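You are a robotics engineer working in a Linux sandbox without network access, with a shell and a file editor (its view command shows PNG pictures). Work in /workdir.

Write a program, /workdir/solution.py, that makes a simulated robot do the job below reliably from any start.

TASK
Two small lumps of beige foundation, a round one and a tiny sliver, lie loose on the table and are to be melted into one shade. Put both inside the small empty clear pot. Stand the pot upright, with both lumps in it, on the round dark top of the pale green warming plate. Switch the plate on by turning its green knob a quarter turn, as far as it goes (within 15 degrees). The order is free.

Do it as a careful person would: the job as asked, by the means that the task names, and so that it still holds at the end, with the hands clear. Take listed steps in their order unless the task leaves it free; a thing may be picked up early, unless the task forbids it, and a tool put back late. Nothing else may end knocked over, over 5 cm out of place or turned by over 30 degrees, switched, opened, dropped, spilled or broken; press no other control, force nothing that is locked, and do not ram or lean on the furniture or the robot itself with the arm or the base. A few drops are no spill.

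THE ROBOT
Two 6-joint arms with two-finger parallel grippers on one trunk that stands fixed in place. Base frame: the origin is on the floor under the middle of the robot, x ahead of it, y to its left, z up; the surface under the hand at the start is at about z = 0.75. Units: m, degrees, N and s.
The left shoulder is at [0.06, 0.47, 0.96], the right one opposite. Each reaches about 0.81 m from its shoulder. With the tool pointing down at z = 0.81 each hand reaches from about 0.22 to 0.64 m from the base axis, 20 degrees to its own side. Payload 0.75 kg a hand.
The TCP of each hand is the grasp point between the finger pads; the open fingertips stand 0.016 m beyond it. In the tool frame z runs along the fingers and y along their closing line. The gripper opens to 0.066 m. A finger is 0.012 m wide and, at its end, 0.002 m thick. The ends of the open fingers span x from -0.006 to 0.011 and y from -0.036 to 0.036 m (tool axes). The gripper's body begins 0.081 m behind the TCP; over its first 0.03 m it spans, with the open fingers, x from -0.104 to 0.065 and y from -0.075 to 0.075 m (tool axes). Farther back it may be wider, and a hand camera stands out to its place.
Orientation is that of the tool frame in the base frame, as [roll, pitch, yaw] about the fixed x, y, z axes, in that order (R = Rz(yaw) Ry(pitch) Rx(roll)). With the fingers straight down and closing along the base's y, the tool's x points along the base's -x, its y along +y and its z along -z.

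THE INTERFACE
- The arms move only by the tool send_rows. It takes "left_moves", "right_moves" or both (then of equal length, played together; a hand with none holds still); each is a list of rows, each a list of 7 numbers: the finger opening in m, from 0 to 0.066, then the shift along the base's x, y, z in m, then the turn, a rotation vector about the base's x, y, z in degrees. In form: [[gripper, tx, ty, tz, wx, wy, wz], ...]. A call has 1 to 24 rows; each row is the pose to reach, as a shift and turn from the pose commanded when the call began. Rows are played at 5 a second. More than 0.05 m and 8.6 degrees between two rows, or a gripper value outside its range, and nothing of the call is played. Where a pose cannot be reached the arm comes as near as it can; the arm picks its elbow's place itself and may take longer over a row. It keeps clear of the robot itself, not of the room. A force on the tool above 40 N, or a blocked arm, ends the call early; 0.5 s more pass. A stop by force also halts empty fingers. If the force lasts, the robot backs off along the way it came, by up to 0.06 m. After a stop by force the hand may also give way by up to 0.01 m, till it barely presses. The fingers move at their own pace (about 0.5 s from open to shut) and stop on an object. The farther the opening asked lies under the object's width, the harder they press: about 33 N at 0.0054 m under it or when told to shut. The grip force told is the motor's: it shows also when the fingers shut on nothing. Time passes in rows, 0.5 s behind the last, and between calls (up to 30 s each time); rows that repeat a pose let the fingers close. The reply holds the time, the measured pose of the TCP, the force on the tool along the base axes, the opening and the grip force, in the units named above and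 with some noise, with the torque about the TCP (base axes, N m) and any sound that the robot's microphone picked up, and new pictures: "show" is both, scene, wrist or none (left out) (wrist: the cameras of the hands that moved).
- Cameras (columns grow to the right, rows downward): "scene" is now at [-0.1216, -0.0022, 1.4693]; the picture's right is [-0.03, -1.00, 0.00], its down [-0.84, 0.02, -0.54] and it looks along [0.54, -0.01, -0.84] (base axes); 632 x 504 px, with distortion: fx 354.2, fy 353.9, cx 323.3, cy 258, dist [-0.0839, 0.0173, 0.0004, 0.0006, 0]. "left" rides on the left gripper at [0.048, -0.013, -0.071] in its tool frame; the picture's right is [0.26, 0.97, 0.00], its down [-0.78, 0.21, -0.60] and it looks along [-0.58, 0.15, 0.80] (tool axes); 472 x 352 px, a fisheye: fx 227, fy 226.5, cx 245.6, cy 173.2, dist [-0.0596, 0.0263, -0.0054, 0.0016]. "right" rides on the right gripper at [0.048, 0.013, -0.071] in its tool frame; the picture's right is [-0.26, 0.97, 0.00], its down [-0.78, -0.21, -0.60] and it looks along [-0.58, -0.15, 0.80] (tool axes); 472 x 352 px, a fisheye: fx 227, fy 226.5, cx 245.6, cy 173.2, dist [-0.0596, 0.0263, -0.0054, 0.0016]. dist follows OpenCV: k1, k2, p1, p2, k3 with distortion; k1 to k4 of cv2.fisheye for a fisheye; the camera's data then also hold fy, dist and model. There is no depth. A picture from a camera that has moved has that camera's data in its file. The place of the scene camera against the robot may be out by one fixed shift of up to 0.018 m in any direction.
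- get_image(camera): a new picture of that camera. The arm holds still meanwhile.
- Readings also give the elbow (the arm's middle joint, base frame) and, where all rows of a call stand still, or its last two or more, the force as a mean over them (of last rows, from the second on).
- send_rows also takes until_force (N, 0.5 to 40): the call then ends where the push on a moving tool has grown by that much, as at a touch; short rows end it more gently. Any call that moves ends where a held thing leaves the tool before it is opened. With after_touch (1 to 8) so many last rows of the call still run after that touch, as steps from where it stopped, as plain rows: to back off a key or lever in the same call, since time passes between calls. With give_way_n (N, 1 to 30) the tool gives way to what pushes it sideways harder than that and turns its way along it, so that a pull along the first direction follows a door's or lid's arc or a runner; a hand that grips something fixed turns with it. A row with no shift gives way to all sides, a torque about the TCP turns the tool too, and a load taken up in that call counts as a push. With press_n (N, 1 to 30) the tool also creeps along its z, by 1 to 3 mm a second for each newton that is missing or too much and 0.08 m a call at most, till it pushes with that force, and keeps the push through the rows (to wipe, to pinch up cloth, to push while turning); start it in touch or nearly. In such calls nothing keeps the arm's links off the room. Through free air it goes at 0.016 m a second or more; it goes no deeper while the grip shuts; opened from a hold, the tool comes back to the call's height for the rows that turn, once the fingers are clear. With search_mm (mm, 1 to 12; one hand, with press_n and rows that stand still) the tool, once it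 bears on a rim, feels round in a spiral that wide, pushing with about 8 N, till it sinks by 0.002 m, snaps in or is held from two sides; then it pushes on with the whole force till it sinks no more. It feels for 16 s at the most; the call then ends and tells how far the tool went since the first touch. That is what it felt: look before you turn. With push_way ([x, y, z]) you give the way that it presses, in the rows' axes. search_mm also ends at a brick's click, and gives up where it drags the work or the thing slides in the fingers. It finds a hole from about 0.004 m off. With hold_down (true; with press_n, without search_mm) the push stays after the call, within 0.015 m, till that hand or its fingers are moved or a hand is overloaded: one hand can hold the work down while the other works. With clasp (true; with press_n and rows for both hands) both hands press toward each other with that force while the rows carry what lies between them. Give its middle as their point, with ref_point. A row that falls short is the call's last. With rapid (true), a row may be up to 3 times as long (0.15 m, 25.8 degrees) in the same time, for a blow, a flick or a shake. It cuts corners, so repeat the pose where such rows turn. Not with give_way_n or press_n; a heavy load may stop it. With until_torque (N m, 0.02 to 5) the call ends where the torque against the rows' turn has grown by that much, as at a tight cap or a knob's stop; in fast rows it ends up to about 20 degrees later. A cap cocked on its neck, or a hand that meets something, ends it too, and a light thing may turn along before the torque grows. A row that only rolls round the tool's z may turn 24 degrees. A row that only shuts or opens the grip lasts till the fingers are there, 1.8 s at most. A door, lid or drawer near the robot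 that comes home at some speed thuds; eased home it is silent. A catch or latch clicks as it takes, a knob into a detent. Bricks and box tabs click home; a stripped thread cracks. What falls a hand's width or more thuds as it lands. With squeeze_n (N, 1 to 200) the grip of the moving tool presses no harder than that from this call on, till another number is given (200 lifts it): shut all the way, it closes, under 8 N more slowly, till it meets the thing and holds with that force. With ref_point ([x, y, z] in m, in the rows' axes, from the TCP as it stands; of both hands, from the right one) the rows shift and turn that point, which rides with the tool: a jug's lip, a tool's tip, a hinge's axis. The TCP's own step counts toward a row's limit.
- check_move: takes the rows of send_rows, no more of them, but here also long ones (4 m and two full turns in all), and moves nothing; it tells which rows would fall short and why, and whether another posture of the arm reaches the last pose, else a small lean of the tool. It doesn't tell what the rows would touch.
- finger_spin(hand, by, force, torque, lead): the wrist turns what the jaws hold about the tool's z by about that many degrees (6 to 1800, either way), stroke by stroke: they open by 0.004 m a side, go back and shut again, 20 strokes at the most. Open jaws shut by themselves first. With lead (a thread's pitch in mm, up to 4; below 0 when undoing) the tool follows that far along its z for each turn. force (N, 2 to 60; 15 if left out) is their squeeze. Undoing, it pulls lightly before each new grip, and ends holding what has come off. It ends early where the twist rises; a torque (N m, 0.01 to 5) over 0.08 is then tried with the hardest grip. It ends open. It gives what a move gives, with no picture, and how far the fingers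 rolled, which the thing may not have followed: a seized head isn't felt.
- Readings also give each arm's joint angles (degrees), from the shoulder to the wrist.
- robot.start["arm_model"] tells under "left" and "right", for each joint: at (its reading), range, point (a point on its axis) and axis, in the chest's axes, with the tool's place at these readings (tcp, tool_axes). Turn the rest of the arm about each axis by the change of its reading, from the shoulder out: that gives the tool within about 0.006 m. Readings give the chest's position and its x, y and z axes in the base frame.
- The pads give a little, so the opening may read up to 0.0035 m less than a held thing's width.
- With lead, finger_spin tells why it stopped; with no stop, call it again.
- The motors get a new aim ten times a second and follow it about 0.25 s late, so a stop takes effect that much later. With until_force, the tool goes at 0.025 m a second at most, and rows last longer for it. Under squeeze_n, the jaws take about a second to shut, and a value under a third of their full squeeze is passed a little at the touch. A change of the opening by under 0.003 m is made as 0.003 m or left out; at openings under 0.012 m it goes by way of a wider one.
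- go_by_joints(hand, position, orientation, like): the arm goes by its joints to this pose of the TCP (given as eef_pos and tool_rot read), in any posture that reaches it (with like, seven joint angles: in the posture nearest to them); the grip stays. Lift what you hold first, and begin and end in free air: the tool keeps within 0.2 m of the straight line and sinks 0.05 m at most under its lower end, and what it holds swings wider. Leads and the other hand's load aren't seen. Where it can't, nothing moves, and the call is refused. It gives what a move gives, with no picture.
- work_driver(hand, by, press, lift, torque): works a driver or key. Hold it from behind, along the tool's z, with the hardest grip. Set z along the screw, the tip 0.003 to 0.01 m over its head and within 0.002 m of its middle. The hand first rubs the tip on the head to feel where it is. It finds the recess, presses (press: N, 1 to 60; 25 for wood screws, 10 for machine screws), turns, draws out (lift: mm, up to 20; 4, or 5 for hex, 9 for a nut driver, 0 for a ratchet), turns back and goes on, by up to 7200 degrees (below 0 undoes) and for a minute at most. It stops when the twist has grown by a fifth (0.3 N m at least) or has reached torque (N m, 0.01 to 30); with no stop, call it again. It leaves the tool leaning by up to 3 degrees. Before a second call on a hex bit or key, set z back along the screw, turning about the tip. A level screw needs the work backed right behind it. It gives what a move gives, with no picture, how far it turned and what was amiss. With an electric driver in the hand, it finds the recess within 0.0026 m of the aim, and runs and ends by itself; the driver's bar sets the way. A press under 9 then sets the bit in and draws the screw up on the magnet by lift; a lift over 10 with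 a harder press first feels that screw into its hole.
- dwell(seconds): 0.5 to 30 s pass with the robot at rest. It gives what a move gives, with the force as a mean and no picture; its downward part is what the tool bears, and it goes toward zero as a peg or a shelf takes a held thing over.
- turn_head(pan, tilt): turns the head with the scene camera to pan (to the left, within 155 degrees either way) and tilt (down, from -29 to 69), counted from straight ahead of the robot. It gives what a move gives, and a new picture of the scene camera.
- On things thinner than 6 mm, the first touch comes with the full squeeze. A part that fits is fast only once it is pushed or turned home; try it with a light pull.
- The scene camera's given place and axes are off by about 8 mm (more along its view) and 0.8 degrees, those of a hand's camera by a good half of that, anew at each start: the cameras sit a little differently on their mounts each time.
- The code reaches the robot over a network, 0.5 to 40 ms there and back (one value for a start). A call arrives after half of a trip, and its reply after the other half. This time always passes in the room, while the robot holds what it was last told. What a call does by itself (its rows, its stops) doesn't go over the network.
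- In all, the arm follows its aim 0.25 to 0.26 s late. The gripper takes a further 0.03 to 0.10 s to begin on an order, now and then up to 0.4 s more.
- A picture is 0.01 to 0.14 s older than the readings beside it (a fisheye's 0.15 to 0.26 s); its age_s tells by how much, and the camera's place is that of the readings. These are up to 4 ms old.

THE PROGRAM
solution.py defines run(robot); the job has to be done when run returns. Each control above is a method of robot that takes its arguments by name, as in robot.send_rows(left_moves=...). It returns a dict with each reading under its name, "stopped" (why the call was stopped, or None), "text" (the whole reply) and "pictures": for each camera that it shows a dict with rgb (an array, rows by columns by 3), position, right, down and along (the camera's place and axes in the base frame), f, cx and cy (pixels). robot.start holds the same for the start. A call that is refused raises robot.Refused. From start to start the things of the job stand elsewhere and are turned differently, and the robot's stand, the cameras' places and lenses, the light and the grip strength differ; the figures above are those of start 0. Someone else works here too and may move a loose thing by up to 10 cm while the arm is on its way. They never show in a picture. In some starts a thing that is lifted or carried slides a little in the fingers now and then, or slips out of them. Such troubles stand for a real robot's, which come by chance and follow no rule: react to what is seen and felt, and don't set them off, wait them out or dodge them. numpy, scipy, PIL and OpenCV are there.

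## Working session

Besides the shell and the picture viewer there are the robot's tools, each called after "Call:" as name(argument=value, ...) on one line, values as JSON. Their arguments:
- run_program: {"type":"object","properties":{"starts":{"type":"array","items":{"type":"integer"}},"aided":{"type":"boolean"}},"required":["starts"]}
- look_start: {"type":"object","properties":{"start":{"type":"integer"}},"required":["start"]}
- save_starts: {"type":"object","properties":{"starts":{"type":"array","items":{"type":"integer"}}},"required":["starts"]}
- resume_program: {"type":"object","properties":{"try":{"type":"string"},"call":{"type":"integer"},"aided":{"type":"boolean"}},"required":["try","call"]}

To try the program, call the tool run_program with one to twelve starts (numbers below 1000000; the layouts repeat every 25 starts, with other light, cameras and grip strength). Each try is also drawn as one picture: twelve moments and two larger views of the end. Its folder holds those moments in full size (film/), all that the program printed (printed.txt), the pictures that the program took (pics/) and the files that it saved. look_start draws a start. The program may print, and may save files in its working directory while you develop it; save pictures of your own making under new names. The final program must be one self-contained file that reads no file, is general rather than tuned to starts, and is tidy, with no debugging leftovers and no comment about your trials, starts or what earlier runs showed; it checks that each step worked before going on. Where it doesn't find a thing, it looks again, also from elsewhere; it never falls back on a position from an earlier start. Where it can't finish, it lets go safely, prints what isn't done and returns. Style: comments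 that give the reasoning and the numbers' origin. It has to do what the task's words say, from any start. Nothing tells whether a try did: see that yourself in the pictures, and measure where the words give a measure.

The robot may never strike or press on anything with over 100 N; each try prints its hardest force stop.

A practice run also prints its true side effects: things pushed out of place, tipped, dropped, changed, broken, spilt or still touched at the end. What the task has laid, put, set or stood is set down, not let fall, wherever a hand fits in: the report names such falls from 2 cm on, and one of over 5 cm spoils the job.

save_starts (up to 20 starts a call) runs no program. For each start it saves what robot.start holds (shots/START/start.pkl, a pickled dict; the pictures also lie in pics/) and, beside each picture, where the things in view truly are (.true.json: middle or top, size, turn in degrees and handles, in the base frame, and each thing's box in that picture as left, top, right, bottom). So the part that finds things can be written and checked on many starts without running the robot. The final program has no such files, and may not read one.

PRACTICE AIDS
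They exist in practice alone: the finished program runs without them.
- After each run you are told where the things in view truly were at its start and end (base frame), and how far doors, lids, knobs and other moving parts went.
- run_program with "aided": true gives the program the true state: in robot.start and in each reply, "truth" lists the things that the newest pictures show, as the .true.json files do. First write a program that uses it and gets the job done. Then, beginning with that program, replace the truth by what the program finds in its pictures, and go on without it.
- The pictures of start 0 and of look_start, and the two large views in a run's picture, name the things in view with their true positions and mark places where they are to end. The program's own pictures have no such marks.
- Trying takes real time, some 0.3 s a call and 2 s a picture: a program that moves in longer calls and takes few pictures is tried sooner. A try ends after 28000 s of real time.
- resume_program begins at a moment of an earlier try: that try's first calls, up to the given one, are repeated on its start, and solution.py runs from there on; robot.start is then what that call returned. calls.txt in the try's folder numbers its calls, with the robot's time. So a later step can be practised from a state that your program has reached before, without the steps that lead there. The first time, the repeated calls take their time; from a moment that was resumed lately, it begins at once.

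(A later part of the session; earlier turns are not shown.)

View /workdir/shots/0/pics/000_scene.png

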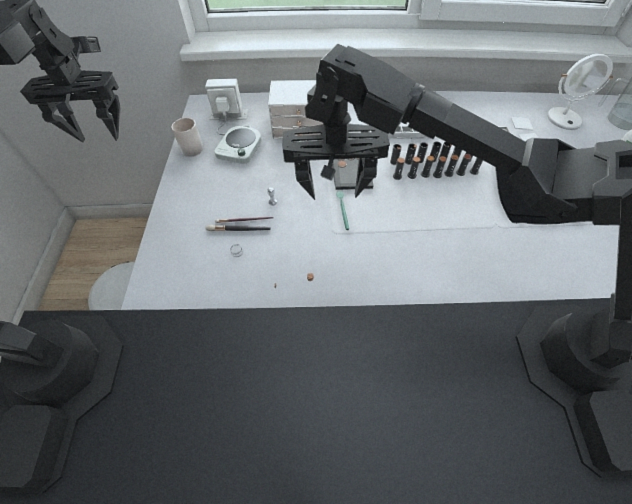

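```bash
cd /workdir; mkdir -p dev; cat > dev/tab.py <<'E'
import json,pickle,sys,glob,os
for s in sorted(int(x) for x in os.listdir('shots')):
    T={}
    for c in ['scene','left','right']:
        for t in json.load(open(f'shots/{s}/pics/000_{c}.true.json'))['things']: T.setdefault(t['name'],t)
    st=pickle.load(open(f'shots/{s}/start.pkl','rb'))
    print('==',s, 'L',st['left_eef_pos'],st['left_tool_rot'],'R',st['right_eef_pos'],st['right_tool_rot'],'head',st['head pan, tilt'],'chest',st['chest position'], 'cam',st['pictures']['scene']['position'],st['pictures']['scene']['f'],st['pictures']['scene']['rgb'].shape,st['pictures']['left']['f'],st['pictures']['left']['rgb'].shape)
    for n,t in T.items():
        if any(k in n for k in ['piece','pot','plate']):
            print('   ',n,{k:v for k,v in t.items() if k not in('name','box','handles','moves','axis')})
    print('    others:',[(n,t.get('centre')) for n,t in T.items() if not any(k in n for k in ['piece','pot','plate'])])
E
python3 dev/tab.py
```

```text
== 0 L [0.4269, 0.4053, 1.0665] [179.9, -0.7, 179.9] R [0.2889, -0.0258, 1.0403] [-179.3, -0.4, -179.8] head [-1.5, 57.0] chest [-0.0, 0.0001, 0.9599] cam [-0.1216 -0.0022  1.4693] 354.2 (504, 632, 3) 227.0 (352, 472, 3)
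    almond foundation piece {'centre': [0.269, 0.1, 0.753], 'corners': [[0.274, 0.101, 0.751], [0.265, 0.101, 0.753], [0.265, 0.101, 0.753], [0.274, 0.101, 0.751]], 'top_z': 0.756}
    sample pot {'centre': [0.365, 0.198, 0.758], 'size': [0.031, 0.031, 0.017], 'yaw': -40.0, 'tilt': 0, 'foot_top_z': [0.75, 0.767]}
    sand foundation piece {'centre': [0.289, 0.02, 0.756], 'corners': [[0.295, 0.025, 0.753], [0.287, 0.027, 0.756], [0.282, 0.018, 0.756], [0.291, 0.013, 0.756]], 'top_z': 0.762}
    warming plate {'top': [0.769, 0.229, 0.774], 'size': [0.06, 0.06], 'yaw': -108.0}
    warming plate knob {'centre': [0.698, 0.218, 0.779], 'pivot': [0.698, 0.218, 0.772], 'now': 0.0, 'shut_open': [0.0, 90.0]}
    others: [('green cosmetic spatula', [0.489, -0.067, 0.756]), ('foundation brush', [0.435, 0.203, 0.757]), ('small lip brush', [0.465, 0.191, 0.754]), ('metal tamper', [0.525, 0.12, 0.775]), ('brush cup', [0.75, 0.38, 0.795])]
== 1 L [0.3461, 0.3106, 0.9846] [179.7, -0.5, -180.0] R [0.2889, 0.011, 0.9503] [-179.2, -0.4, -179.9] head [10.6, 54.7] chest [0.0001, 0.0002, 0.96] cam [-0.1196  0.0163  1.4728] 346.2 (504, 632, 3) 227.0 (352, 472, 3)
    almond foundation piece {'centre': [0.269, 0.1, 0.753], 'corners': [[0.274, 0.101, 0.751], [0.265, 0.101, 0.753], [0.265, 0.101, 0.753], [0.274, 0.101, 0.751]], 'top_z': 0.756}
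    sample pot {'centre': [0.255, 0.152, 0.758], 'size': [0.031, 0.031, 0.017], 'yaw': -94.0, 'tilt': 0, 'foot_top_z': [0.75, 0.767]}
    sand foundation piece {'centre': [0.289, 0.02, 0.756], 'corners': [[0.295, 0.025, 0.753], [0.287, 0.027, 0.756], [0.282, 0.018, 0.756], [0.291, 0.013, 0.756]], 'top_z': 0.762}
    warming plate {'top': [0.657, 0.249, 0.774], 'size': [0.06, 0.06], 'yaw': -58.0}
    warming plate knob {'centre': [0.619, 0.188, 0.779], 'pivot': [0.619, 0.188, 0.772], 'now': 0.0, 'shut_open': [0.0, 90.0]}
    others: [('foundation brush', [0.435, 0.203, 0.757]), ('green cosmetic spatula', [0.489, -0.067, 0.756]), ('small lip brush', [0.466, 0.19, 0.754]), ('palette lid', [0.64, -0.1, 0.762]), ('black makeup palette', [0.64, -0.1, 0.756]), ('sand cream pan', [0.662, -0.073, 0.756]), ('white work board', [0.57, -0.245, 0.751]), ('sand foundation stick', [0.613, -0.228, 0.784])]
== 2 L [0.3484, 0.3723, 1.0752] [179.7, -0.6, 179.9] R [0.289, -0.023, 1.0805] [-179.3, -0.5, -179.9] head [-8.5, 65.5] chest [0.0, -0.0001, 0.9601] cam [-0.136  -0.0105  1.4575] 274.7 (504, 632, 3) 227.0 (352, 472, 3)
    almond foundation piece {'centre': [0.269, 0.05, 0.753], 'corners': [[0.274, 0.051, 0.751], [0.265, 0.051, 0.753], [0.265, 0.051, 0.753], [0.274, 0.051, 0.751]], 'top_z': 0.756}
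    sample pot {'centre': [0.318, 0.127, 0.758], 'size': [0.031, 0.031, 0.017], 'yaw': 134.0, 'tilt': 0, 'foot_top_z': [0.75, 0.767]}
    sand foundation piece {'centre': [0.288, -0.03, 0.756], 'corners': [[0.295, -0.025, 0.753], [0.287, -0.023, 0.756], [0.281, -0.032, 0.756], [0.291, -0.037, 0.756]], 'top_z': 0.762}
    warming plate {'top': [0.769, 0.179, 0.774], 'size': [0.06, 0.06], 'yaw': -170.0}
    warming plate knob {'centre': [0.726, 0.236, 0.779], 'pivot': [0.726, 0.236, 0.772], 'now': 0.0, 'shut_open': [0.0, 90.0]}
    others: [('green cosmetic spatula', [0.489, -0.117, 0.756]), ('metal tamper', [0.525, 0.07, 0.775]), ('foundation brush', [0.435, 0.153, 0.757]), ('small lip brush', [0.466, 0.14, 0.754])]
== 3 L [0.3481, 0.2939, 0.9933] [179.7, -0.5, 179.9] R [0.3519, -0.0385, 1.0031] [-179.4, -0.5, -179.9] head [31.0, 59.4] chest [-0.0001, 0.0001, 0.9602] cam [-0.1369  0.0422  1.4657] 277.0 (504, 632, 3) 227.0 (352, 472, 3)
    almond foundation piece {'centre': [0.319, 0.1, 0.753], 'corners': [[0.324, 0.101, 0.751], [0.315, 0.101, 0.753], [0.315, 0.101, 0.753], [0.324, 0.101, 0.751]], 'top_z': 0.756}
    sample pot {'centre': [0.263, 0.076, 0.758], 'size': [0.031, 0.031, 0.017], 'yaw': -145.0, 'tilt': 0, 'foot_top_z': [0.75, 0.767]}
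    sand foundation piece {'centre': [0.339, 0.02, 0.756], 'corners': [[0.345, 0.025, 0.753], [0.337, 0.027, 0.756], [0.332, 0.018, 0.756], [0.341, 0.013, 0.756]], 'top_z': 0.762}
    warming plate {'top': [0.819, 0.229, 0.774], 'size': [0.06, 0.06], 'yaw': -179.0}
    warming plate knob {'centre': [0.785, 0.292, 0.779], 'pivot': [0.785, 0.292, 0.772], 'now': 0.0, 'shut_open': [0.0, 90.0]}
    others: [('foundation brush', [0.485, 0.203, 0.757]), ('green cosmetic spatula', [0.539, -0.067, 0.756]), ('small lip brush', [0.516, 0.19, 0.754]), ('metal tamper', [0.575, 0.12, 0.775]), ('palette lid', [0.69, -0.1, 0.762]), ('white work board', [0.62, -0.245, 0.751]), ('black makeup palette', [0.69, -0.1, 0.756]), ('sand foundation stick', [0.663, -0.228, 0.784]), ('sand cream pan', [0.712, -0.073, 0.756])]
== 4 L [0.2877, 0.0371, 1.0548] [179.3, -0.4, 179.9] R [0.3909, -0.34, 1.0236] [-179.8, -0.4, -179.9] head [-1.8, 43.9] chest [0.0001, 0.0001, 0.96] cam [-0.1044 -0.0033  1.4907] 331.3 (504, 632, 3) 227.0 (352, 472, 3)
    almond foundation piece {'centre': [0.297, -0.084, 0.753], 'corners': [[0.3, -0.087, 0.751], [0.294, -0.081, 0.753], [0.294, -0.081, 0.753], [0.3, -0.087, 0.751]], 'top_z': 0.756}
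    sample pot {'centre': [0.432, -0.062, 0.758], 'size': [0.031, 0.031, 0.017], 'yaw': 28.0, 'tilt': 0, 'foot_top_z': [0.75, 0.767]}
    sand foundation piece {'centre': [0.254, -0.154, 0.756], 'corners': [[0.262, -0.156, 0.753], [0.258, -0.148, 0.756], [0.247, -0.151, 0.756], [0.25, -0.161, 0.756]], 'top_z': 0.762}
    warming plate {'top': [0.662, -0.199, 0.774], 'size': [0.06, 0.06], 'yaw': -108.0}
    warming plate knob {'centre': [0.591, -0.21, 0.779], 'pivot': [0.591, -0.21, 0.772], 'now': 0.0, 'shut_open': [0.0, 90.0]}
    others: [('green cosmetic spatula', [0.334, -0.358, 0.756]), ('metal tamper', [0.491, -0.251, 0.775]), ('palette lid', [0.417, -0.488, 0.762]), ('black makeup palette', [0.417, -0.488, 0.756]), ('sand cream pan', [0.452, -0.484, 0.756]), ('cocoa cream pan', [0.473, -0.503, 0.756]), ('sand foundation', [0.308, -0.559, 0.797]), ('amber cream pan', [0.454, -0.525, 0.756]), ('sand foundation stick', [0.308, -0.559, 0.784]), ('honey cream pan', [0.433, -0.544, 0.756]), ('small lip brush', [0.499, -0.159, 0.754])]
== 5 L [0.3575, 0.217, 1.015] [179.5, -0.5, 179.9] R [0.2811, -0.0714, 1.079] [-179.4, -0.3, -179.9] head [23.5, 45.9] chest [-0.0001, 0.0001, 0.9599] cam [-0.115   0.04    1.4873] 361.6 (504, 632, 3) 227.0 (352, 472, 3)
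    almond foundation piece {'centre': [0.269, 0.1, 0.753], 'corners': [[0.274, 0.101, 0.751], [0.265, 0.101, 0.753], [0.265, 0.101, 0.753], [0.274, 0.101, 0.751]], 'top_z': 0.756}
    sample pot {'centre': [0.286, -0.013, 0.758], 'size': [0.031, 0.031, 0.017], 'yaw': -78.0, 'tilt': 0, 'foot_top_z': [0.75, 0.767]}
    sand foundation piece {'centre': [0.289, 0.02, 0.756], 'corners': [[0.295, 0.025, 0.753], [0.287, 0.027, 0.756], [0.282, 0.018, 0.756], [0.291, 0.013, 0.756]], 'top_z': 0.762}
    warming plate {'top': [0.768, 0.229, 0.774], 'size': [0.06, 0.06], 'yaw': -87.0}
    warming plate knob {'centre': [0.706, 0.194, 0.779], 'pivot': [0.706, 0.194, 0.772], 'now': 0.0, 'shut_open': [0.0, 90.0]}
    others: [('foundation brush', [0.435, 0.203, 0.757]), ('small lip brush', [0.465, 0.191, 0.754]), ('metal tamper', [0.525, 0.12, 0.775]), ('green cosmetic spatula', [0.489, -0.067, 0.756])]
== 6 L [0.3678, 0.1995, 0.9992] [179.5, -0.4, 179.9] R [0.2724, -0.0994, 1.0627] [-179.5, -0.3, 180.0] head [-8.3, 46.2] chest [0.0001, -0.0001, 0.9599] cam [-0.108  -0.0144  1.4867] 322.7 (504, 632, 3) 227.0 (352, 472, 3)
    almond foundation piece {'centre': [0.269, 0.1, 0.753], 'corners': [[0.274, 0.101, 0.751], [0.265, 0.101, 0.753], [0.265, 0.101, 0.753], [0.274, 0.101, 0.751]], 'top_z': 0.756}
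    sample pot {'centre': [0.362, -0.021, 0.758], 'size': [0.031, 0.031, 0.017], 'yaw': 158.0, 'tilt': 0, 'foot_top_z': [0.75, 0.767]}
    sand foundation piece {'centre': [0.289, 0.02, 0.756], 'corners': [[0.295, 0.025, 0.753], [0.287, 0.027, 0.756], [0.282, 0.018, 0.756], [0.291, 0.013, 0.756]], 'top_z': 0.762}
    warming plate {'top': [0.67, 0.16, 0.774], 'size': [0.06, 0.06], 'yaw': -58.0}
    warming plate knob {'centre': [0.633, 0.099, 0.779], 'pivot': [0.633, 0.099, 0.772], 'now': 0.0, 'shut_open': [0.0, 90.0]}
    others: [('foundation brush', [0.435, 0.203, 0.757]), ('small lip brush', [0.466, 0.19, 0.754]), ('metal tamper', [0.525, 0.12, 0.775]), ('green cosmetic spatula', [0.489, -0.067, 0.756])]
== 7 L [0.3402, 0.3328, 1.0564] [179.8, -0.3, 179.9] R [0.3455, -0.0754, 0.9821] [-179.3, -0.3, -180.0] head [21.4, 48.0] chest [-0.0, 0.0, 0.9599] cam [-0.1159  0.0357  1.4836] 362.3 (504, 632, 3) 227.0 (352, 472, 3)
    almond foundation piece {'centre': [0.319, 0.1, 0.753], 'corners': [[0.324, 0.101, 0.751], [0.315, 0.101, 0.753], [0.315, 0.101, 0.753], [0.324, 0.101, 0.751]], 'top_z': 0.756}
    sample pot {'centre': [0.417, 0.127, 0.758], 'size': [0.031, 0.031, 0.017], 'yaw': -101.0, 'tilt': 0, 'foot_top_z': [0.75, 0.767]}
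    sand foundation piece {'centre': [0.339, 0.02, 0.756], 'corners': [[0.345, 0.025, 0.753], [0.337, 0.027, 0.756], [0.332, 0.018, 0.756], [0.341, 0.013, 0.756]], 'top_z': 0.762}
    warming plate {'top': [0.819, 0.229, 0.774], 'size': [0.06, 0.06], 'yaw': -170.0}
    warming plate knob {'centre': [0.776, 0.286, 0.779], 'pivot': [0.776, 0.286, 0.772], 'now': -0.0, 'shut_open': [0.0, 90.0]}
    others: [('green cosmetic spatula', [0.539, -0.067, 0.756]), ('foundation brush', [0.485, 0.203, 0.757]), ('metal tamper', [0.575, 0.12, 0.775]), ('small lip brush', [0.516, 0.19, 0.754]), ('white work board', [0.62, -0.245, 0.751]), ('sand foundation stick', [0.663, -0.228, 0.784]), ('palette lid', [0.69, -0.1, 0.762]), ('black makeup palette', [0.69, -0.1, 0.756]), ('almond foundation stick', [0.666, -0.27, 0.784]), ('sand cream pan', [0.712, -0.073, 0.756]), ('honey foundation', [0.67, -0.31, 0.797])]
== 8 L [0.3572, 0.2176, 1.0075] [179.6, -0.5, 179.9] R [0.2836, -0.0611, 1.069] [-179.4, -0.3, -179.9] head [-11.2, 58.6] chest [0.0001, -0.0, 0.96] cam [-0.1255 -0.0162  1.467 ] 308.3 (504, 632, 3) 227.0 (352, 472, 3)
    almond foundation piece {'centre': [0.319, 0.05, 0.753], 'corners': [[0.324, 0.051, 0.751], [0.315, 0.051, 0.753], [0.315, 0.051, 0.753], [0.324, 0.051, 0.751]], 'top_z': 0.756}
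    sample pot {'centre': [0.277, -0.033, 0.758], 'size': [0.031, 0.031, 0.017], 'yaw': 175.0, 'tilt': 0, 'foot_top_z': [0.75, 0.767]}
    sand foundation piece {'centre': [0.339, -0.03, 0.756], 'corners': [[0.345, -0.025, 0.753], [0.337, -0.023, 0.756], [0.332, -0.032, 0.756], [0.341, -0.037, 0.756]], 'top_z': 0.762}
    warming plate {'top': [0.659, 0.196, 0.774], 'size': [0.06, 0.06], 'yaw': -61.0}
    warming plate knob {'centre': [0.618, 0.137, 0.779], 'pivot': [0.618, 0.137, 0.772], 'now': 0.0, 'shut_open': [0.0, 90.0]}
    others: [('foundation brush', [0.485, 0.153, 0.757]), ('small lip brush', [0.515, 0.141, 0.754]), ('metal tamper', [0.575, 0.07, 0.775]), ('green cosmetic spatula', [0.539, -0.117, 0.756])]
== 9 L [0.3449, 0.2359, 1.0277] [179.6, -0.6, 179.9] R [0.285, -0.0523, 1.041] [-179.3, -0.4, -179.9] head [14.1, 46.8] chest [0.0, 0.0, 0.96] cam [-0.1107  0.0243  1.4857] 304.9 (504, 632, 3) 227.0 (352, 472, 3)
    sample pot {'centre': [0.431, 0.026, 0.758], 'size': [0.031, 0.031, 0.017], 'yaw': 107.0, 'tilt': 0, 'foot_top_z': [0.75, 0.767]}
    sand foundation piece {'centre': [0.289, 0.02, 0.756], 'corners': [[0.295, 0.025, 0.753], [0.287, 0.027, 0.756], [0.282, 0.018, 0.756], [0.291, 0.013, 0.756]], 'top_z': 0.762}
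    warming plate {'top': [0.769, 0.229, 0.774], 'size': [0.06, 0.06], 'yaw': -173.0}
    warming plate knob {'centre': [0.729, 0.288, 0.779], 'pivot': [0.729, 0.288, 0.772], 'now': 0.0, 'shut_open': [0.0, 90.0]}
    others: [('foundation brush', [0.435, 0.203, 0.757]), ('small lip brush', [0.466, 0.19, 0.754]), ('metal tamper', [0.525, 0.12, 0.775]), ('green cosmetic spatula', [0.489, -0.067, 0.756])]
== 10 L [0.3207, 0.1508, 1.0634] [179.6, -0.3, 179.9] R [0.3956, -0.135, 0.9725] [-179.3, -0.5, -180.0] head [-3.3, 52.0] chest [0.0, -0.0001, 0.9601] cam [-0.1145 -0.0053  1.4771] 341.7 (504, 632, 3) 227.0 (352, 472, 3)
    almond foundation piece {'centre': [0.269, 0.05, 0.753], 'corners': [[0.274, 0.051, 0.751], [0.265, 0.051, 0.753], [0.265, 0.051, 0.753], [0.274, 0.051, 0.751]], 'top_z': 0.756}
    sample pot {'centre': [0.451, -0.031, 0.758], 'size': [0.031, 0.031, 0.017], 'yaw': 126.0, 'tilt': 0, 'foot_top_z': [0.75, 0.767]}
    sand foundation piece {'centre': [0.288, -0.03, 0.756], 'corners': [[0.295, -0.025, 0.753], [0.287, -0.023, 0.756], [0.281, -0.032, 0.756], [0.291, -0.037, 0.756]], 'top_z': 0.762}
    warming plate {'top': [0.769, 0.179, 0.774], 'size': [0.06, 0.06], 'yaw': -160.0}
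    warming plate knob {'centre': [0.717, 0.228, 0.779], 'pivot': [0.717, 0.228, 0.772], 'now': 0.0, 'shut_open': [0.0, 90.0]}
    others: [('green cosmetic spatula', [0.489, -0.117, 0.756]), ('sand foundation', [0.613, -0.278, 0.797]), ('metal tamper', [0.525, 0.07, 0.775]), ('sand foundation stick', [0.613, -0.278, 0.784]), ('white work board', [0.57, -0.295, 0.751]), ('palette lid', [0.64, -0.15, 0.762]), ('black makeup palette', [0.64, -0.15, 0.756]), ('foundation brush', [0.435, 0.153, 0.757]), ('sand cream pan', [0.662, -0.123, 0.756]), ('small lip brush', [0.466, 0.14, 0.754]), ('almond foundation stick', [0.616, -0.32, 0.784])]
== 11 L [0.3848, 0.3906, 1.0678] [179.8, -0.5, -180.0] R [0.2893, -0.0149, 1.0107] [-179.3, -0.4, -179.9] head [8.9, 46.8] chest [0.0001, 0.0, 0.9599] cam [-0.1088  0.0153  1.4858] 276.2 (504, 632, 3) 227.0 (352, 472, 3)
    almond foundation piece {'centre': [0.269, 0.1, 0.753], 'corners': [[0.274, 0.101, 0.751], [0.265, 0.101, 0.753], [0.265, 0.101, 0.753], [0.274, 0.101, 0.751]], 'top_z': 0.756}
    sample pot {'centre': [0.305, 0.172, 0.758], 'size': [0.031, 0.031, 0.017], 'yaw': -99.0, 'tilt': 0, 'foot_top_z': [0.75, 0.767]}
    sand foundation piece {'centre': [0.289, 0.02, 0.756], 'corners': [[0.295, 0.025, 0.753], [0.287, 0.027, 0.756], [0.282, 0.018, 0.756], [0.291, 0.013, 0.756]], 'top_z': 0.762}
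    warming plate {'top': [0.681, 0.209, 0.774], 'size': [0.06, 0.06], 'yaw': -122.0}
    warming plate knob {'centre': [0.61, 0.216, 0.779], 'pivot': [0.61, 0.216, 0.772], 'now': 0.0, 'shut_open': [0.0, 90.0]}
    others: [('green cosmetic spatula', [0.489, -0.067, 0.756]), ('metal tamper', [0.525, 0.12, 0.775]), ('foundation brush', [0.435, 0.203, 0.757]), ('small lip brush', [0.465, 0.191, 0.754]), ('palette lid', [0.64, -0.1, 0.762]), ('black makeup palette', [0.64, -0.1, 0.756]), ('white work board', [0.57, -0.245, 0.751])]
== 12 L [0.4502, 0.3008, 1.02] [179.7, -0.6, 179.9] R [0.2852, -0.051, 1.0489] [-179.3, -0.4, -179.9] head [9.6, 51.2] chest [-0.0, 0.0001, 0.96] cam [-0.1146  0.0156  1.4783] 288.8 (504, 632, 3) 227.0 (352, 472, 3)
< truncated lines 85-90 >
...late cord {'centre': [0.798, 0.263, 0.757], 'corners': [[0.878, 0.29, 0.774], [0.878, 0.29, 0.767], [0.707, 0.211, 0.759], [0.707, 0.211, 0.759]], 'top_z': 0.788}
    others: [('foundation brush', [0.435, 0.203, 0.757]), ('small lip brush', [0.465, 0.191, 0.754]), ('metal tamper', [0.525, 0.12, 0.775]), ('green cosmetic spatula', [0.489, -0.067, 0.756]), ('brush cup', [0.75, 0.38, 0.795])]
== 13 L [0.3235, 0.4491, 1.0324] [179.9, -0.4, 180.0] R [0.2884, 0.0216, 0.9499] [-179.2, -0.3, -179.9] head [9.7, 61.5] chest [-0.0001, 0.0, 0.96] cam [-0.1297  0.0131  1.4628] 271.6 (504, 632, 3) 227.0 (352, 472, 3)
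    almond foundation piece {'centre': [0.269, 0.15, 0.753], 'corners': [[0.274, 0.151, 0.751], [0.265, 0.151, 0.753], [0.265, 0.151, 0.753], [0.274, 0.151, 0.751]], 'top_z': 0.756}
    sample pot {'centre': [0.383, 0.228, 0.758], 'size': [0.031, 0.031, 0.017], 'yaw': 61.0, 'tilt': 0, 'foot_top_z': [0.75, 0.767]}
    sand foundation piece {'centre': [0.289, 0.07, 0.756], 'corners': [[0.295, 0.075, 0.753], [0.287, 0.077, 0.756], [0.282, 0.068, 0.756], [0.291, 0.063, 0.756]], 'top_z': 0.762}
    warming plate {'top': [0.604, 0.334, 0.774], 'size': [0.06, 0.06], 'yaw': -69.0}
    warming plate knob {'centre': [0.556, 0.281, 0.779], 'pivot': [0.556, 0.281, 0.772], 'now': 0.0, 'shut_open': [0.0, 90.0]}
    others: [('green cosmetic spatula', [0.489, -0.017, 0.756]), ('metal tamper', [0.525, 0.17, 0.775]), ('foundation brush', [0.435, 0.253, 0.757]), ('small lip brush', [0.465, 0.241, 0.754]), ('white work board', [0.57, -0.195, 0.751]), ('palette lid', [0.64, -0.05, 0.762]), ('black makeup palette', [0.64, -0.05, 0.756]), ('sand foundation stick', [0.613, -0.177, 0.784]), ('sand cream pan', [0.662, -0.023, 0.756]), ('almond foundation stick', [0.616, -0.22, 0.784])]
== 14 L [0.3748, 0.3798, 1.08] [179.9, -0.6, 179.9] R [0.2892, 0.0108, 0.9502] [-179.2, -0.4, -179.9] head [4.2, 50.1] chest [0.0001, 0.0001, 0.96] cam [-0.1121  0.007   1.4801] 356.5 (504, 632, 3) 227.0 (352, 472, 3)
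    sample pot {'centre': [0.285, 0.199, 0.758], 'size': [0.031, 0.031, 0.017], 'yaw': 172.0, 'tilt': 0, 'foot_top_z': [0.75, 0.767]}
    sand foundation piece {'centre': [0.339, 0.07, 0.756], 'corners': [[0.345, 0.075, 0.753], [0.337, 0.077, 0.756], [0.332, 0.068, 0.756], [0.341, 0.063, 0.756]], 'top_z': 0.762}
    warming plate {'top': [0.706, 0.251, 0.774], 'size': [0.06, 0.06], 'yaw': -103.0}
    warming plate knob {'centre': [0.637, 0.234, 0.779], 'pivot': [0.637, 0.234, 0.772], 'now': 0.0, 'shut_open': [0.0, 90.0]}
    others: [('green cosmetic spatula', [0.539, -0.017, 0.756]), ('foundation brush', [0.485, 0.253, 0.757]), ('metal tamper', [0.575, 0.17, 0.775]), ('small lip brush', [0.516, 0.24, 0.754]), ('white work board', [0.62, -0.195, 0.751])]
== 15 L [0.3246, 0.3571, 0.9908] [179.8, -0.4, 180.0] R [0.2891, 0.006, 0.9505] [-179.3, -0.4, -179.9] head [3.3, 48.0] chest [0.0001, -0.0001, 0.9601] cam [-0.1093  0.0056  1.4837] 342.2 (504, 632, 3) 227.0 (352, 472, 3)
    almond foundation piece {'centre': [0.269, 0.1, 0.753], 'corners': [[0.274, 0.101, 0.751], [0.265, 0.101, 0.753], [0.265, 0.101, 0.753], [0.274, 0.101, 0.751]], 'top_z': 0.756}
    sample pot {'centre': [0.377, 0.152, 0.758], 'size': [0.031, 0.031, 0.017], 'yaw': 158.0, 'tilt': 0, 'foot_top_z': [0.75, 0.767]}
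    sand foundation piece {'centre': [0.289, 0.02, 0.756], 'corners': [[0.295, 0.025, 0.753], [0.287, 0.027, 0.756], [0.282, 0.018, 0.756], [0.291, 0.013, 0.756]], 'top_z': 0.762}
    warming plate {'top': [0.769, 0.229, 0.774], 'size': [0.06, 0.06], 'yaw': -160.0}
    warming plate knob {'centre': [0.717, 0.278, 0.779], 'pivot': [0.717, 0.278, 0.772], 'now': 0.0, 'shut_open': [0.0, 90.0]}
    others: [('green cosmetic spatula', [0.489, -0.067, 0.756]), ('foundation brush', [0.435, 0.203, 0.757]), ('small lip brush', [0.466, 0.19, 0.754]), ('palette lid', [0.64, -0.1, 0.762]), ('black makeup palette', [0.64, -0.1, 0.756]), ('white work board', [0.57, -0.245, 0.751]), ('sand cream pan', [0.662, -0.073, 0.756]), ('sand foundation stick', [0.613, -0.228, 0.784])]
== 16 L [0.3568, 0.2184, 1.0291] [179.6, -0.4, 179.9] R [0.2897, -0.0219, 1.0742] [-179.3, -0.3, -180.0] head [28.8, 54.3] chest [0.0001, -0.0001, 0.9599] cam [-0.1287  0.0431  1.4733] 324.5 (504, 632, 3) 227.0 (352, 472, 3)
    almond foundation piece {'centre': [0.269, 0.1, 0.753], 'corners': [[0.274, 0.101, 0.751], [0.265, 0.101, 0.753], [0.265, 0.101, 0.753], [0.274, 0.101, 0.751]], 'top_z': 0.756}
    sample pot {'centre': [0.388, 0.052, 0.758], 'size': [0.031, 0.031, 0.017], 'yaw': -162.0, 'tilt': 0, 'foot_top_z': [0.75, 0.767]}
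    sand foundation piece {'centre': [0.289, 0.02, 0.756], 'corners': [[0.295, 0.025, 0.753], [0.287, 0.027, 0.756], [0.282, 0.018, 0.756], [0.291, 0.013, 0.756]], 'top_z': 0.762}
    warming plate {'top': [0.713, 0.237, 0.774], 'size': [0.06, 0.06], 'yaw': -86.0}
    warming plate knob {'centre': [0.652, 0.2, 0.779], 'pivot': [0.652, 0.2, 0.772], 'now': 0.0, 'shut_open': [0.0, 90.0]}
    others: [('foundation brush', [0.435, 0.203, 0.757]), ('small lip brush', [0.466, 0.19, 0.754]), ('metal tamper', [0.525, 0.12, 0.775]), ('green cosmetic spatula', [0.489, -0.067, 0.756])]
== 17 L [0.4316, 0.3029, 1.0401] [179.8, -0.8, 179.9] R [0.3517, -0.0391, 1.0108] [-179.3, -0.5, -179.9] head [17.9, 39.6] chest [0.0, 0.0001, 0.9601] cam [-0.105   0.033   1.4987] 299.7 (504, 632, 3) 227.0 (352, 472, 3)
    almond foundation piece {'centre': [0.319, 0.1, 0.753], 'corners': [[0.324, 0.101, 0.751], [0.315, 0.101, 0.753], [0.315, 0.101, 0.753], [0.324, 0.101, 0.751]], 'top_z': 0.756}
    sample pot {'centre': [0.334, 0.078, 0.758], 'size': [0.031, 0.031, 0.017], 'yaw': 110.0, 'tilt': 0, 'foot_top_z': [0.75, 0.767]}
    sand foundation piece {'centre': [0.339, 0.02, 0.756], 'corners': [[0.345, 0.025, 0.753], [0.337, 0.027, 0.756], [0.332, 0.018, 0.756], [0.341, 0.013, 0.756]], 'top_z': 0.762}
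    warming plate {'top': [0.719, 0.198, 0.774], 'size': [0.06, 0.06], 'yaw': -111.0}
    warming plate knob {'centre': [0.648, 0.191, 0.779], 'pivot': [0.648, 0.191, 0.772], 'now': 0.0, 'shut_open': [0.0, 90.0]}
    others: [('foundation brush', [0.485, 0.203, 0.757]), ('green cosmetic spatula', [0.539, -0.067, 0.756]), ('small lip brush', [0.516, 0.19, 0.754]), ('metal tamper', [0.575, 0.12, 0.775]), ('sand foundation', [0.663, -0.228, 0.797]), ('palette lid', [0.69, -0.1, 0.762]), ('white work board', [0.62, -0.245, 0.751]), ('black makeup palette', [0.69, -0.1, 0.756]), ('sand foundation stick', [0.663, -0.228, 0.784]), ('sand cream pan', [0.712, -0.073, 0.756])]
== 18 L [0.3357, 0.3113, 1.0589] [179.6, -0.4, 179.9] R [0.2898, 0.0097, 1.0411] [-179.3, -0.3, -179.9] head [33.8, 57.0] chest [0.0001, -0.0001, 0.9599] cam [-0.1359  0.0477  1.4693] 313.1 (504, 632, 3) 227.0 (352, 472, 3)
    almond foundation piece {'centre': [0.269, 0.1, 0.753], 'corners': [[0.274, 0.101, 0.751], [0.265, 0.101, 0.753], [0.265, 0.101, 0.753], [0.274, 0.101, 0.751]], 'top_z': 0.756}
    sample pot {'centre': [0.331, 0.134, 0.758], 'size': [0.031, 0.031, 0.017], 'yaw': 93.0, 'tilt': 0, 'foot_top_z': [0.75, 0.767]}
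    sand foundation piece {'centre': [0.289, 0.02, 0.756], 'corners': [[0.295, 0.025, 0.753], [0.287, 0.027, 0.756], [0.282, 0.018, 0.756], [0.291, 0.013, 0.756]], 'top_z': 0.762}
    warming plate {'top': [0.769, 0.229, 0.774], 'size': [0.06, 0.06], 'yaw': -74.0}
    warming plate knob {'centre': [0.716, 0.18, 0.779], 'pivot': [0.716, 0.18, 0.772], 'now': 0.0, 'shut_open': [0.0, 90.0]}
    others: [('foundation brush', [0.435, 0.203, 0.757]), ('small lip brush', [0.466, 0.19, 0.754]), ('green cosmetic spatula', [0.489, -0.067, 0.756]), ('metal tamper', [0.525, 0.12, 0.775])]
== 19 L [0.4103, 0.3358, 1.0693] [179.8, -0.5, 179.9] R [0.3499, -0.0493, 0.9779] [-179.3, -0.5, -179.9] head [15.1, 55.4] chest [-0.0001, -0.0001, 0.96] cam [-0.1222  0.023   1.4717] 365.3 (504, 632, 3) 227.0 (352, 472, 3)
    almond foundation piece {'centre': [0.269, 0.2, 0.753], 'corners': [[0.274, 0.201, 0.751], [0.265, 0.201, 0.753], [0.265, 0.201, 0.753], [0.274, 0.201, 0.751]], 'top_z': 0.756}
    sample pot {'centre': [0.328, 0.059, 0.758], 'size': [0.031, 0.031, 0.017], 'yaw': -141.0, 'tilt': 0, 'foot_top_z': [0.75, 0.767]}
    sand foundation piece {'centre': [0.289, 0.12, 0.756], 'corners': [[0.295, 0.125, 0.753], [0.287, 0.127, 0.756], [0.282, 0.118, 0.756], [0.291, 0.113, 0.756]], 'top_z': 0.762}
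    warming plate {'top': [0.769, 0.329, 0.774], 'size': [0.06, 0.06], 'yaw': -124.0}
    warming plate knob {'centre': [0.698, 0.338, 0.779], 'pivot': [0.698, 0.338, 0.772], 'now': 0.0, 'shut_open': [0.0, 90.0]}
    others: [('green cosmetic spatula', [0.489, 0.033, 0.756]), ('foundation brush', [0.435, 0.303, 0.757]), ('small lip brush', [0.466, 0.29, 0.754]), ('white work board', [0.57, -0.145, 0.751]), ('metal tamper', [0.525, 0.22, 0.775]), ('sand foundation stick', [0.613, -0.128, 0.784]), ('almond foundation stick', [0.616, -0.17, 0.784]), ('palette lid', [0.64, 0.0, 0.762]), ('black makeup palette', [0.64, 0.0, 0.756]), ('honey foundation stick', [0.62, -0.21, 0.784]), ('toffee foundation', [0.617, -0.244, 0.797])]
== 20 L [0.3613, 0.3487, 1.0559] [179.8, -0.5, 179.9] R [0.2897, -0.0016, 0.9505] [-179.3, -0.2, 180.0] head [8.1, 52.0] chest [0.0001, 0.0001, 0.9599] cam [-0.1153  0.0131  1.477 ] 303.3 (504, 632, 3) 227.0 (352, 472, 3)
    almond foundation piece {'centre': [0.269, 0.15, 0.753], 'corners': [[0.274, 0.151, 0.751], [0.265, 0.151, 0.753], [0.265, 0.151, 0.753], [0.274, 0.151, 0.751]], 'top_z': 0.756}
    sample pot {'centre': [0.409, 0.064, 0.758], 'size': [0.031, 0.031, 0.017], 'yaw': 153.0, 'tilt': 0, 'foot_top_z': [0.75, 0.767]}
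    sand foundation piece {'centre': [0.289, 0.07, 0.756], 'corners': [[0.295, 0.075, 0.753], [0.287, 0.077, 0.756], [0.282, 0.068, 0.756], [0.291, 0.063, 0.756]], 'top_z': 0.762}
    warming plate {'top': [0.622, 0.286, 0.774], 'size': [0.06, 0.06], 'yaw': -100.0}
    warming plate knob {'centre': [0.553, 0.266, 0.779], 'pivot': [0.553, 0.266, 0.772], 'now': 0.0, 'shut_open': [0.0, 90.0]}
    others: [('green cosmetic spatula', [0.489, -0.017, 0.756]), ('foundation brush', [0.435, 0.253, 0.757]), ('small lip brush', [0.465, 0.241, 0.754]), ('metal tamper', [0.525, 0.17, 0.775]), ('white work board', [0.57, -0.195, 0.751]), ('sand foundation', [0.613, -0.177, 0.797]), ('palette lid', [0.64, -0.05, 0.762]), ('black makeup palette', [0.64, -0.05, 0.756]), ('sand foundation stick', [0.613, -0.177, 0.784]), ('sand cream pan', [0.662, -0.023, 0.756])]
== 21 L [0.4007, 0.4433, 0.9764] [179.9, -0.5, -179.9] R [0.2851, 0.0476, 0.9496] [-179.1, -0.4, 180.0] head [31.1, 55.6] chest [0.0001, -0.0, 0.9599] cam [-0.132   0.0453  1.4714] 284.7 (504, 632, 3) 227.0 (352, 472, 3)
    sample pot {'centre': [0.305, 0.211, 0.758], 'size': [0.031, 0.031, 0.017], 'yaw': 86.0, 'tilt': 0, 'foot_top_z': [0.75, 0.767]}
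    sand foundation piece {'centre': [0.289, 0.02, 0.756], 'corners': [[0.295, 0.025, 0.753], [0.287, 0.027, 0.756], [0.282, 0.018, 0.756], [0.291, 0.013, 0.756]], 'top_z': 0.762}
    warming plate {'top': [0.769, 0.228, 0.774], 'size': [0.06, 0.06], 'yaw': -169.0}
    warming plate knob {'centre': [0.725, 0.285, 0.779], 'pivot': [0.725, 0.285, 0.772], 'now': 0.0, 'shut_open': [0.0, 90.0]}
    others: [('foundation brush', [0.435, 0.203, 0.757]), ('green cosmetic spatula', [0.489, -0.067, 0.756]), ('metal tamper', [0.525, 0.12, 0.775]), ('small lip brush', [0.466, 0.19, 0.754]), ('brush cup', [0.75, 0.38, 0.795]), ('palette lid', [0.64, -0.1, 0.762]), ('black makeup palette', [0.64, -0.1, 0.756]), ('sand cream pan', [0.662, -0.073, 0.756])]
== 22 L [0.3986, 0.4179, 0.9919] [179.9, -0.5, 179.9] R [0.2896, -0.0212, 1.0657] [-179.5, -0.4, -179.9] head [27.4, 53.9] chest [0.0001, 0.0001, 0.96] cam [-0.1271  0.0414  1.474 ] 285.4 (504, 632, 3) 227.0 (352, 472, 3)
    sample pot {'centre': [0.323, 0.193, 0.758], 'size': [0.031, 0.031, 0.017], 'yaw': 158.0, 'tilt': 0, 'foot_top_z': [0.75, 0.767]}
    sand foundation piece {'centre': [0.289, -0.03, 0.756], 'corners': [[0.295, -0.025, 0.753], [0.287, -0.023, 0.756], [0.282, -0.032, 0.756], [0.291, -0.037, 0.756]], 'top_z': 0.762}
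    warming plate {'top': [0.769, 0.179, 0.774], 'size': [0.06, 0.06], 'yaw': -160.0}
    warming plate knob {'centre': [0.717, 0.228, 0.779], 'pivot': [0.717, 0.228, 0.772], 'now': 0.0, 'shut_open': [0.0, 90.0]}
    others: [('foundation brush', [0.435, 0.153, 0.757]), ('small lip brush', [0.465, 0.141, 0.754]), ('green cosmetic spatula', [0.489, -0.117, 0.756]), ('metal tamper', [0.525, 0.07, 0.775]), ('brush cup', [0.75, 0.33, 0.795])]
== 23 L [0.3977, 0.2875, 1.044] [179.6, -0.5, 179.9] R [0.2863, -0.0466, 1.0609] [-179.3, -0.3, 179.7] head [-4.7, 51.5] chest [0.0001, -0.0, 0.9601] cam [-0.114  -0.0077  1.4778] 356.7 (504, 632, 3) 227.0 (352, 472, 3)
    almond foundation piece {'centre': [0.319, 0.15, 0.753], 'corners': [[0.324, 0.151, 0.751], [0.315, 0.151, 0.753], [0.315, 0.151, 0.753], [0.324, 0.151, 0.751]], 'top_z': 0.756}
    sample pot {'centre': [0.337, 0.122, 0.758], 'size': [0.031, 0.031, 0.017], 'yaw': 38.0, 'tilt': 0, 'foot_top_z': [0.75, 0.767]}
    sand foundation piece {'centre': [0.339, 0.07, 0.756], 'corners': [[0.345, 0.075, 0.753], [0.337, 0.077, 0.756], [0.332, 0.068, 0.756], [0.341, 0.063, 0.756]], 'top_z': 0.762}
    warming plate {'top': [0.818, 0.279, 0.774], 'size': [0.06, 0.06], 'yaw': -113.0}
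    warming plate knob {'centre': [0.747, 0.275, 0.779], 'pivot': [0.747, 0.275, 0.772], 'now': 0.0, 'shut_open': [0.0, 90.0]}
    others: [('foundation brush', [0.485, 0.253, 0.757]), ('small lip brush', [0.515, 0.241, 0.754]), ('metal tamper', [0.575, 0.17, 0.775]), ('green cosmetic spatula', [0.539, -0.017, 0.756])]
== 24 L [0.4108, 0.3781, 1.0074] [179.9, -0.7, -180.0] R [0.2903, -0.0087, 1.0732] [-179.3, -0.4, -179.9] head [23.9, 53.7] chest [-0.0001, 0.0, 0.96] cam [-0.1245  0.0366  1.4743] 322.2 (504, 632, 3) 227.0 (352, 472, 3)
    almond foundation piece {'centre': [0.269, 0.15, 0.753], 'corners': [[0.274, 0.151, 0.751], [0.265, 0.151, 0.753], [0.265, 0.151, 0.753], [0.274, 0.151, 0.751]], 'top_z': 0.756}
    sample pot {'centre': [0.444, 0.078, 0.758], 'size': [0.031, 0.031, 0.017], 'yaw': 174.0, 'tilt': 0, 'foot_top_z': [0.75, 0.767]}
    sand foundation piece {'centre': [0.289, 0.07, 0.756], 'corners': [[0.295, 0.075, 0.753], [0.287, 0.077, 0.756], [0.282, 0.068, 0.756], [0.291, 0.063, 0.756]], 'top_z': 0.762}
    warming plate {'top': [0.769, 0.279, 0.774], 'size': [0.06, 0.06], 'yaw': -166.0}
    warming plate knob {'centre': [0.722, 0.334, 0.779], 'pivot': [0.722, 0.334, 0.772], 'now': 0.0, 'shut_open': [0.0, 90.0]}
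    others: [('foundation brush', [0.435, 0.253, 0.757]), ('small lip brush', [0.465, 0.241, 0.754]), ('metal tamper', [0.525, 0.17, 0.775]), ('green cosmetic spatula', [0.489, -0.017, 0.756]), ('brush cup', [0.75, 0.43, 0.795])]
```

```bash
cd /workdir; cat > dev/mont.py <<'E'
import cv2,numpy as np
for g in range(5):
    ims=[]
    for s in range(g*6,min(25,g*6+6)):
        im=cv2.imread(f'shots/{s}/pics/000_scene.png'); im=cv2.resize(im,(632,504))[:380]
        cv2.putText(im,str(s),(5,370),0,1,(0,255,255),2); ims.append(im)
    while len(ims)<6: ims.append(np.zeros_like(ims[0]))
    cv2.imwrite(f'dev/m{g}.png',np.vstack([np.hstack(ims[i:i+2]) for i in (0,2,4)]))
E
python3 dev/mont.py
```

```text
(no output)
```

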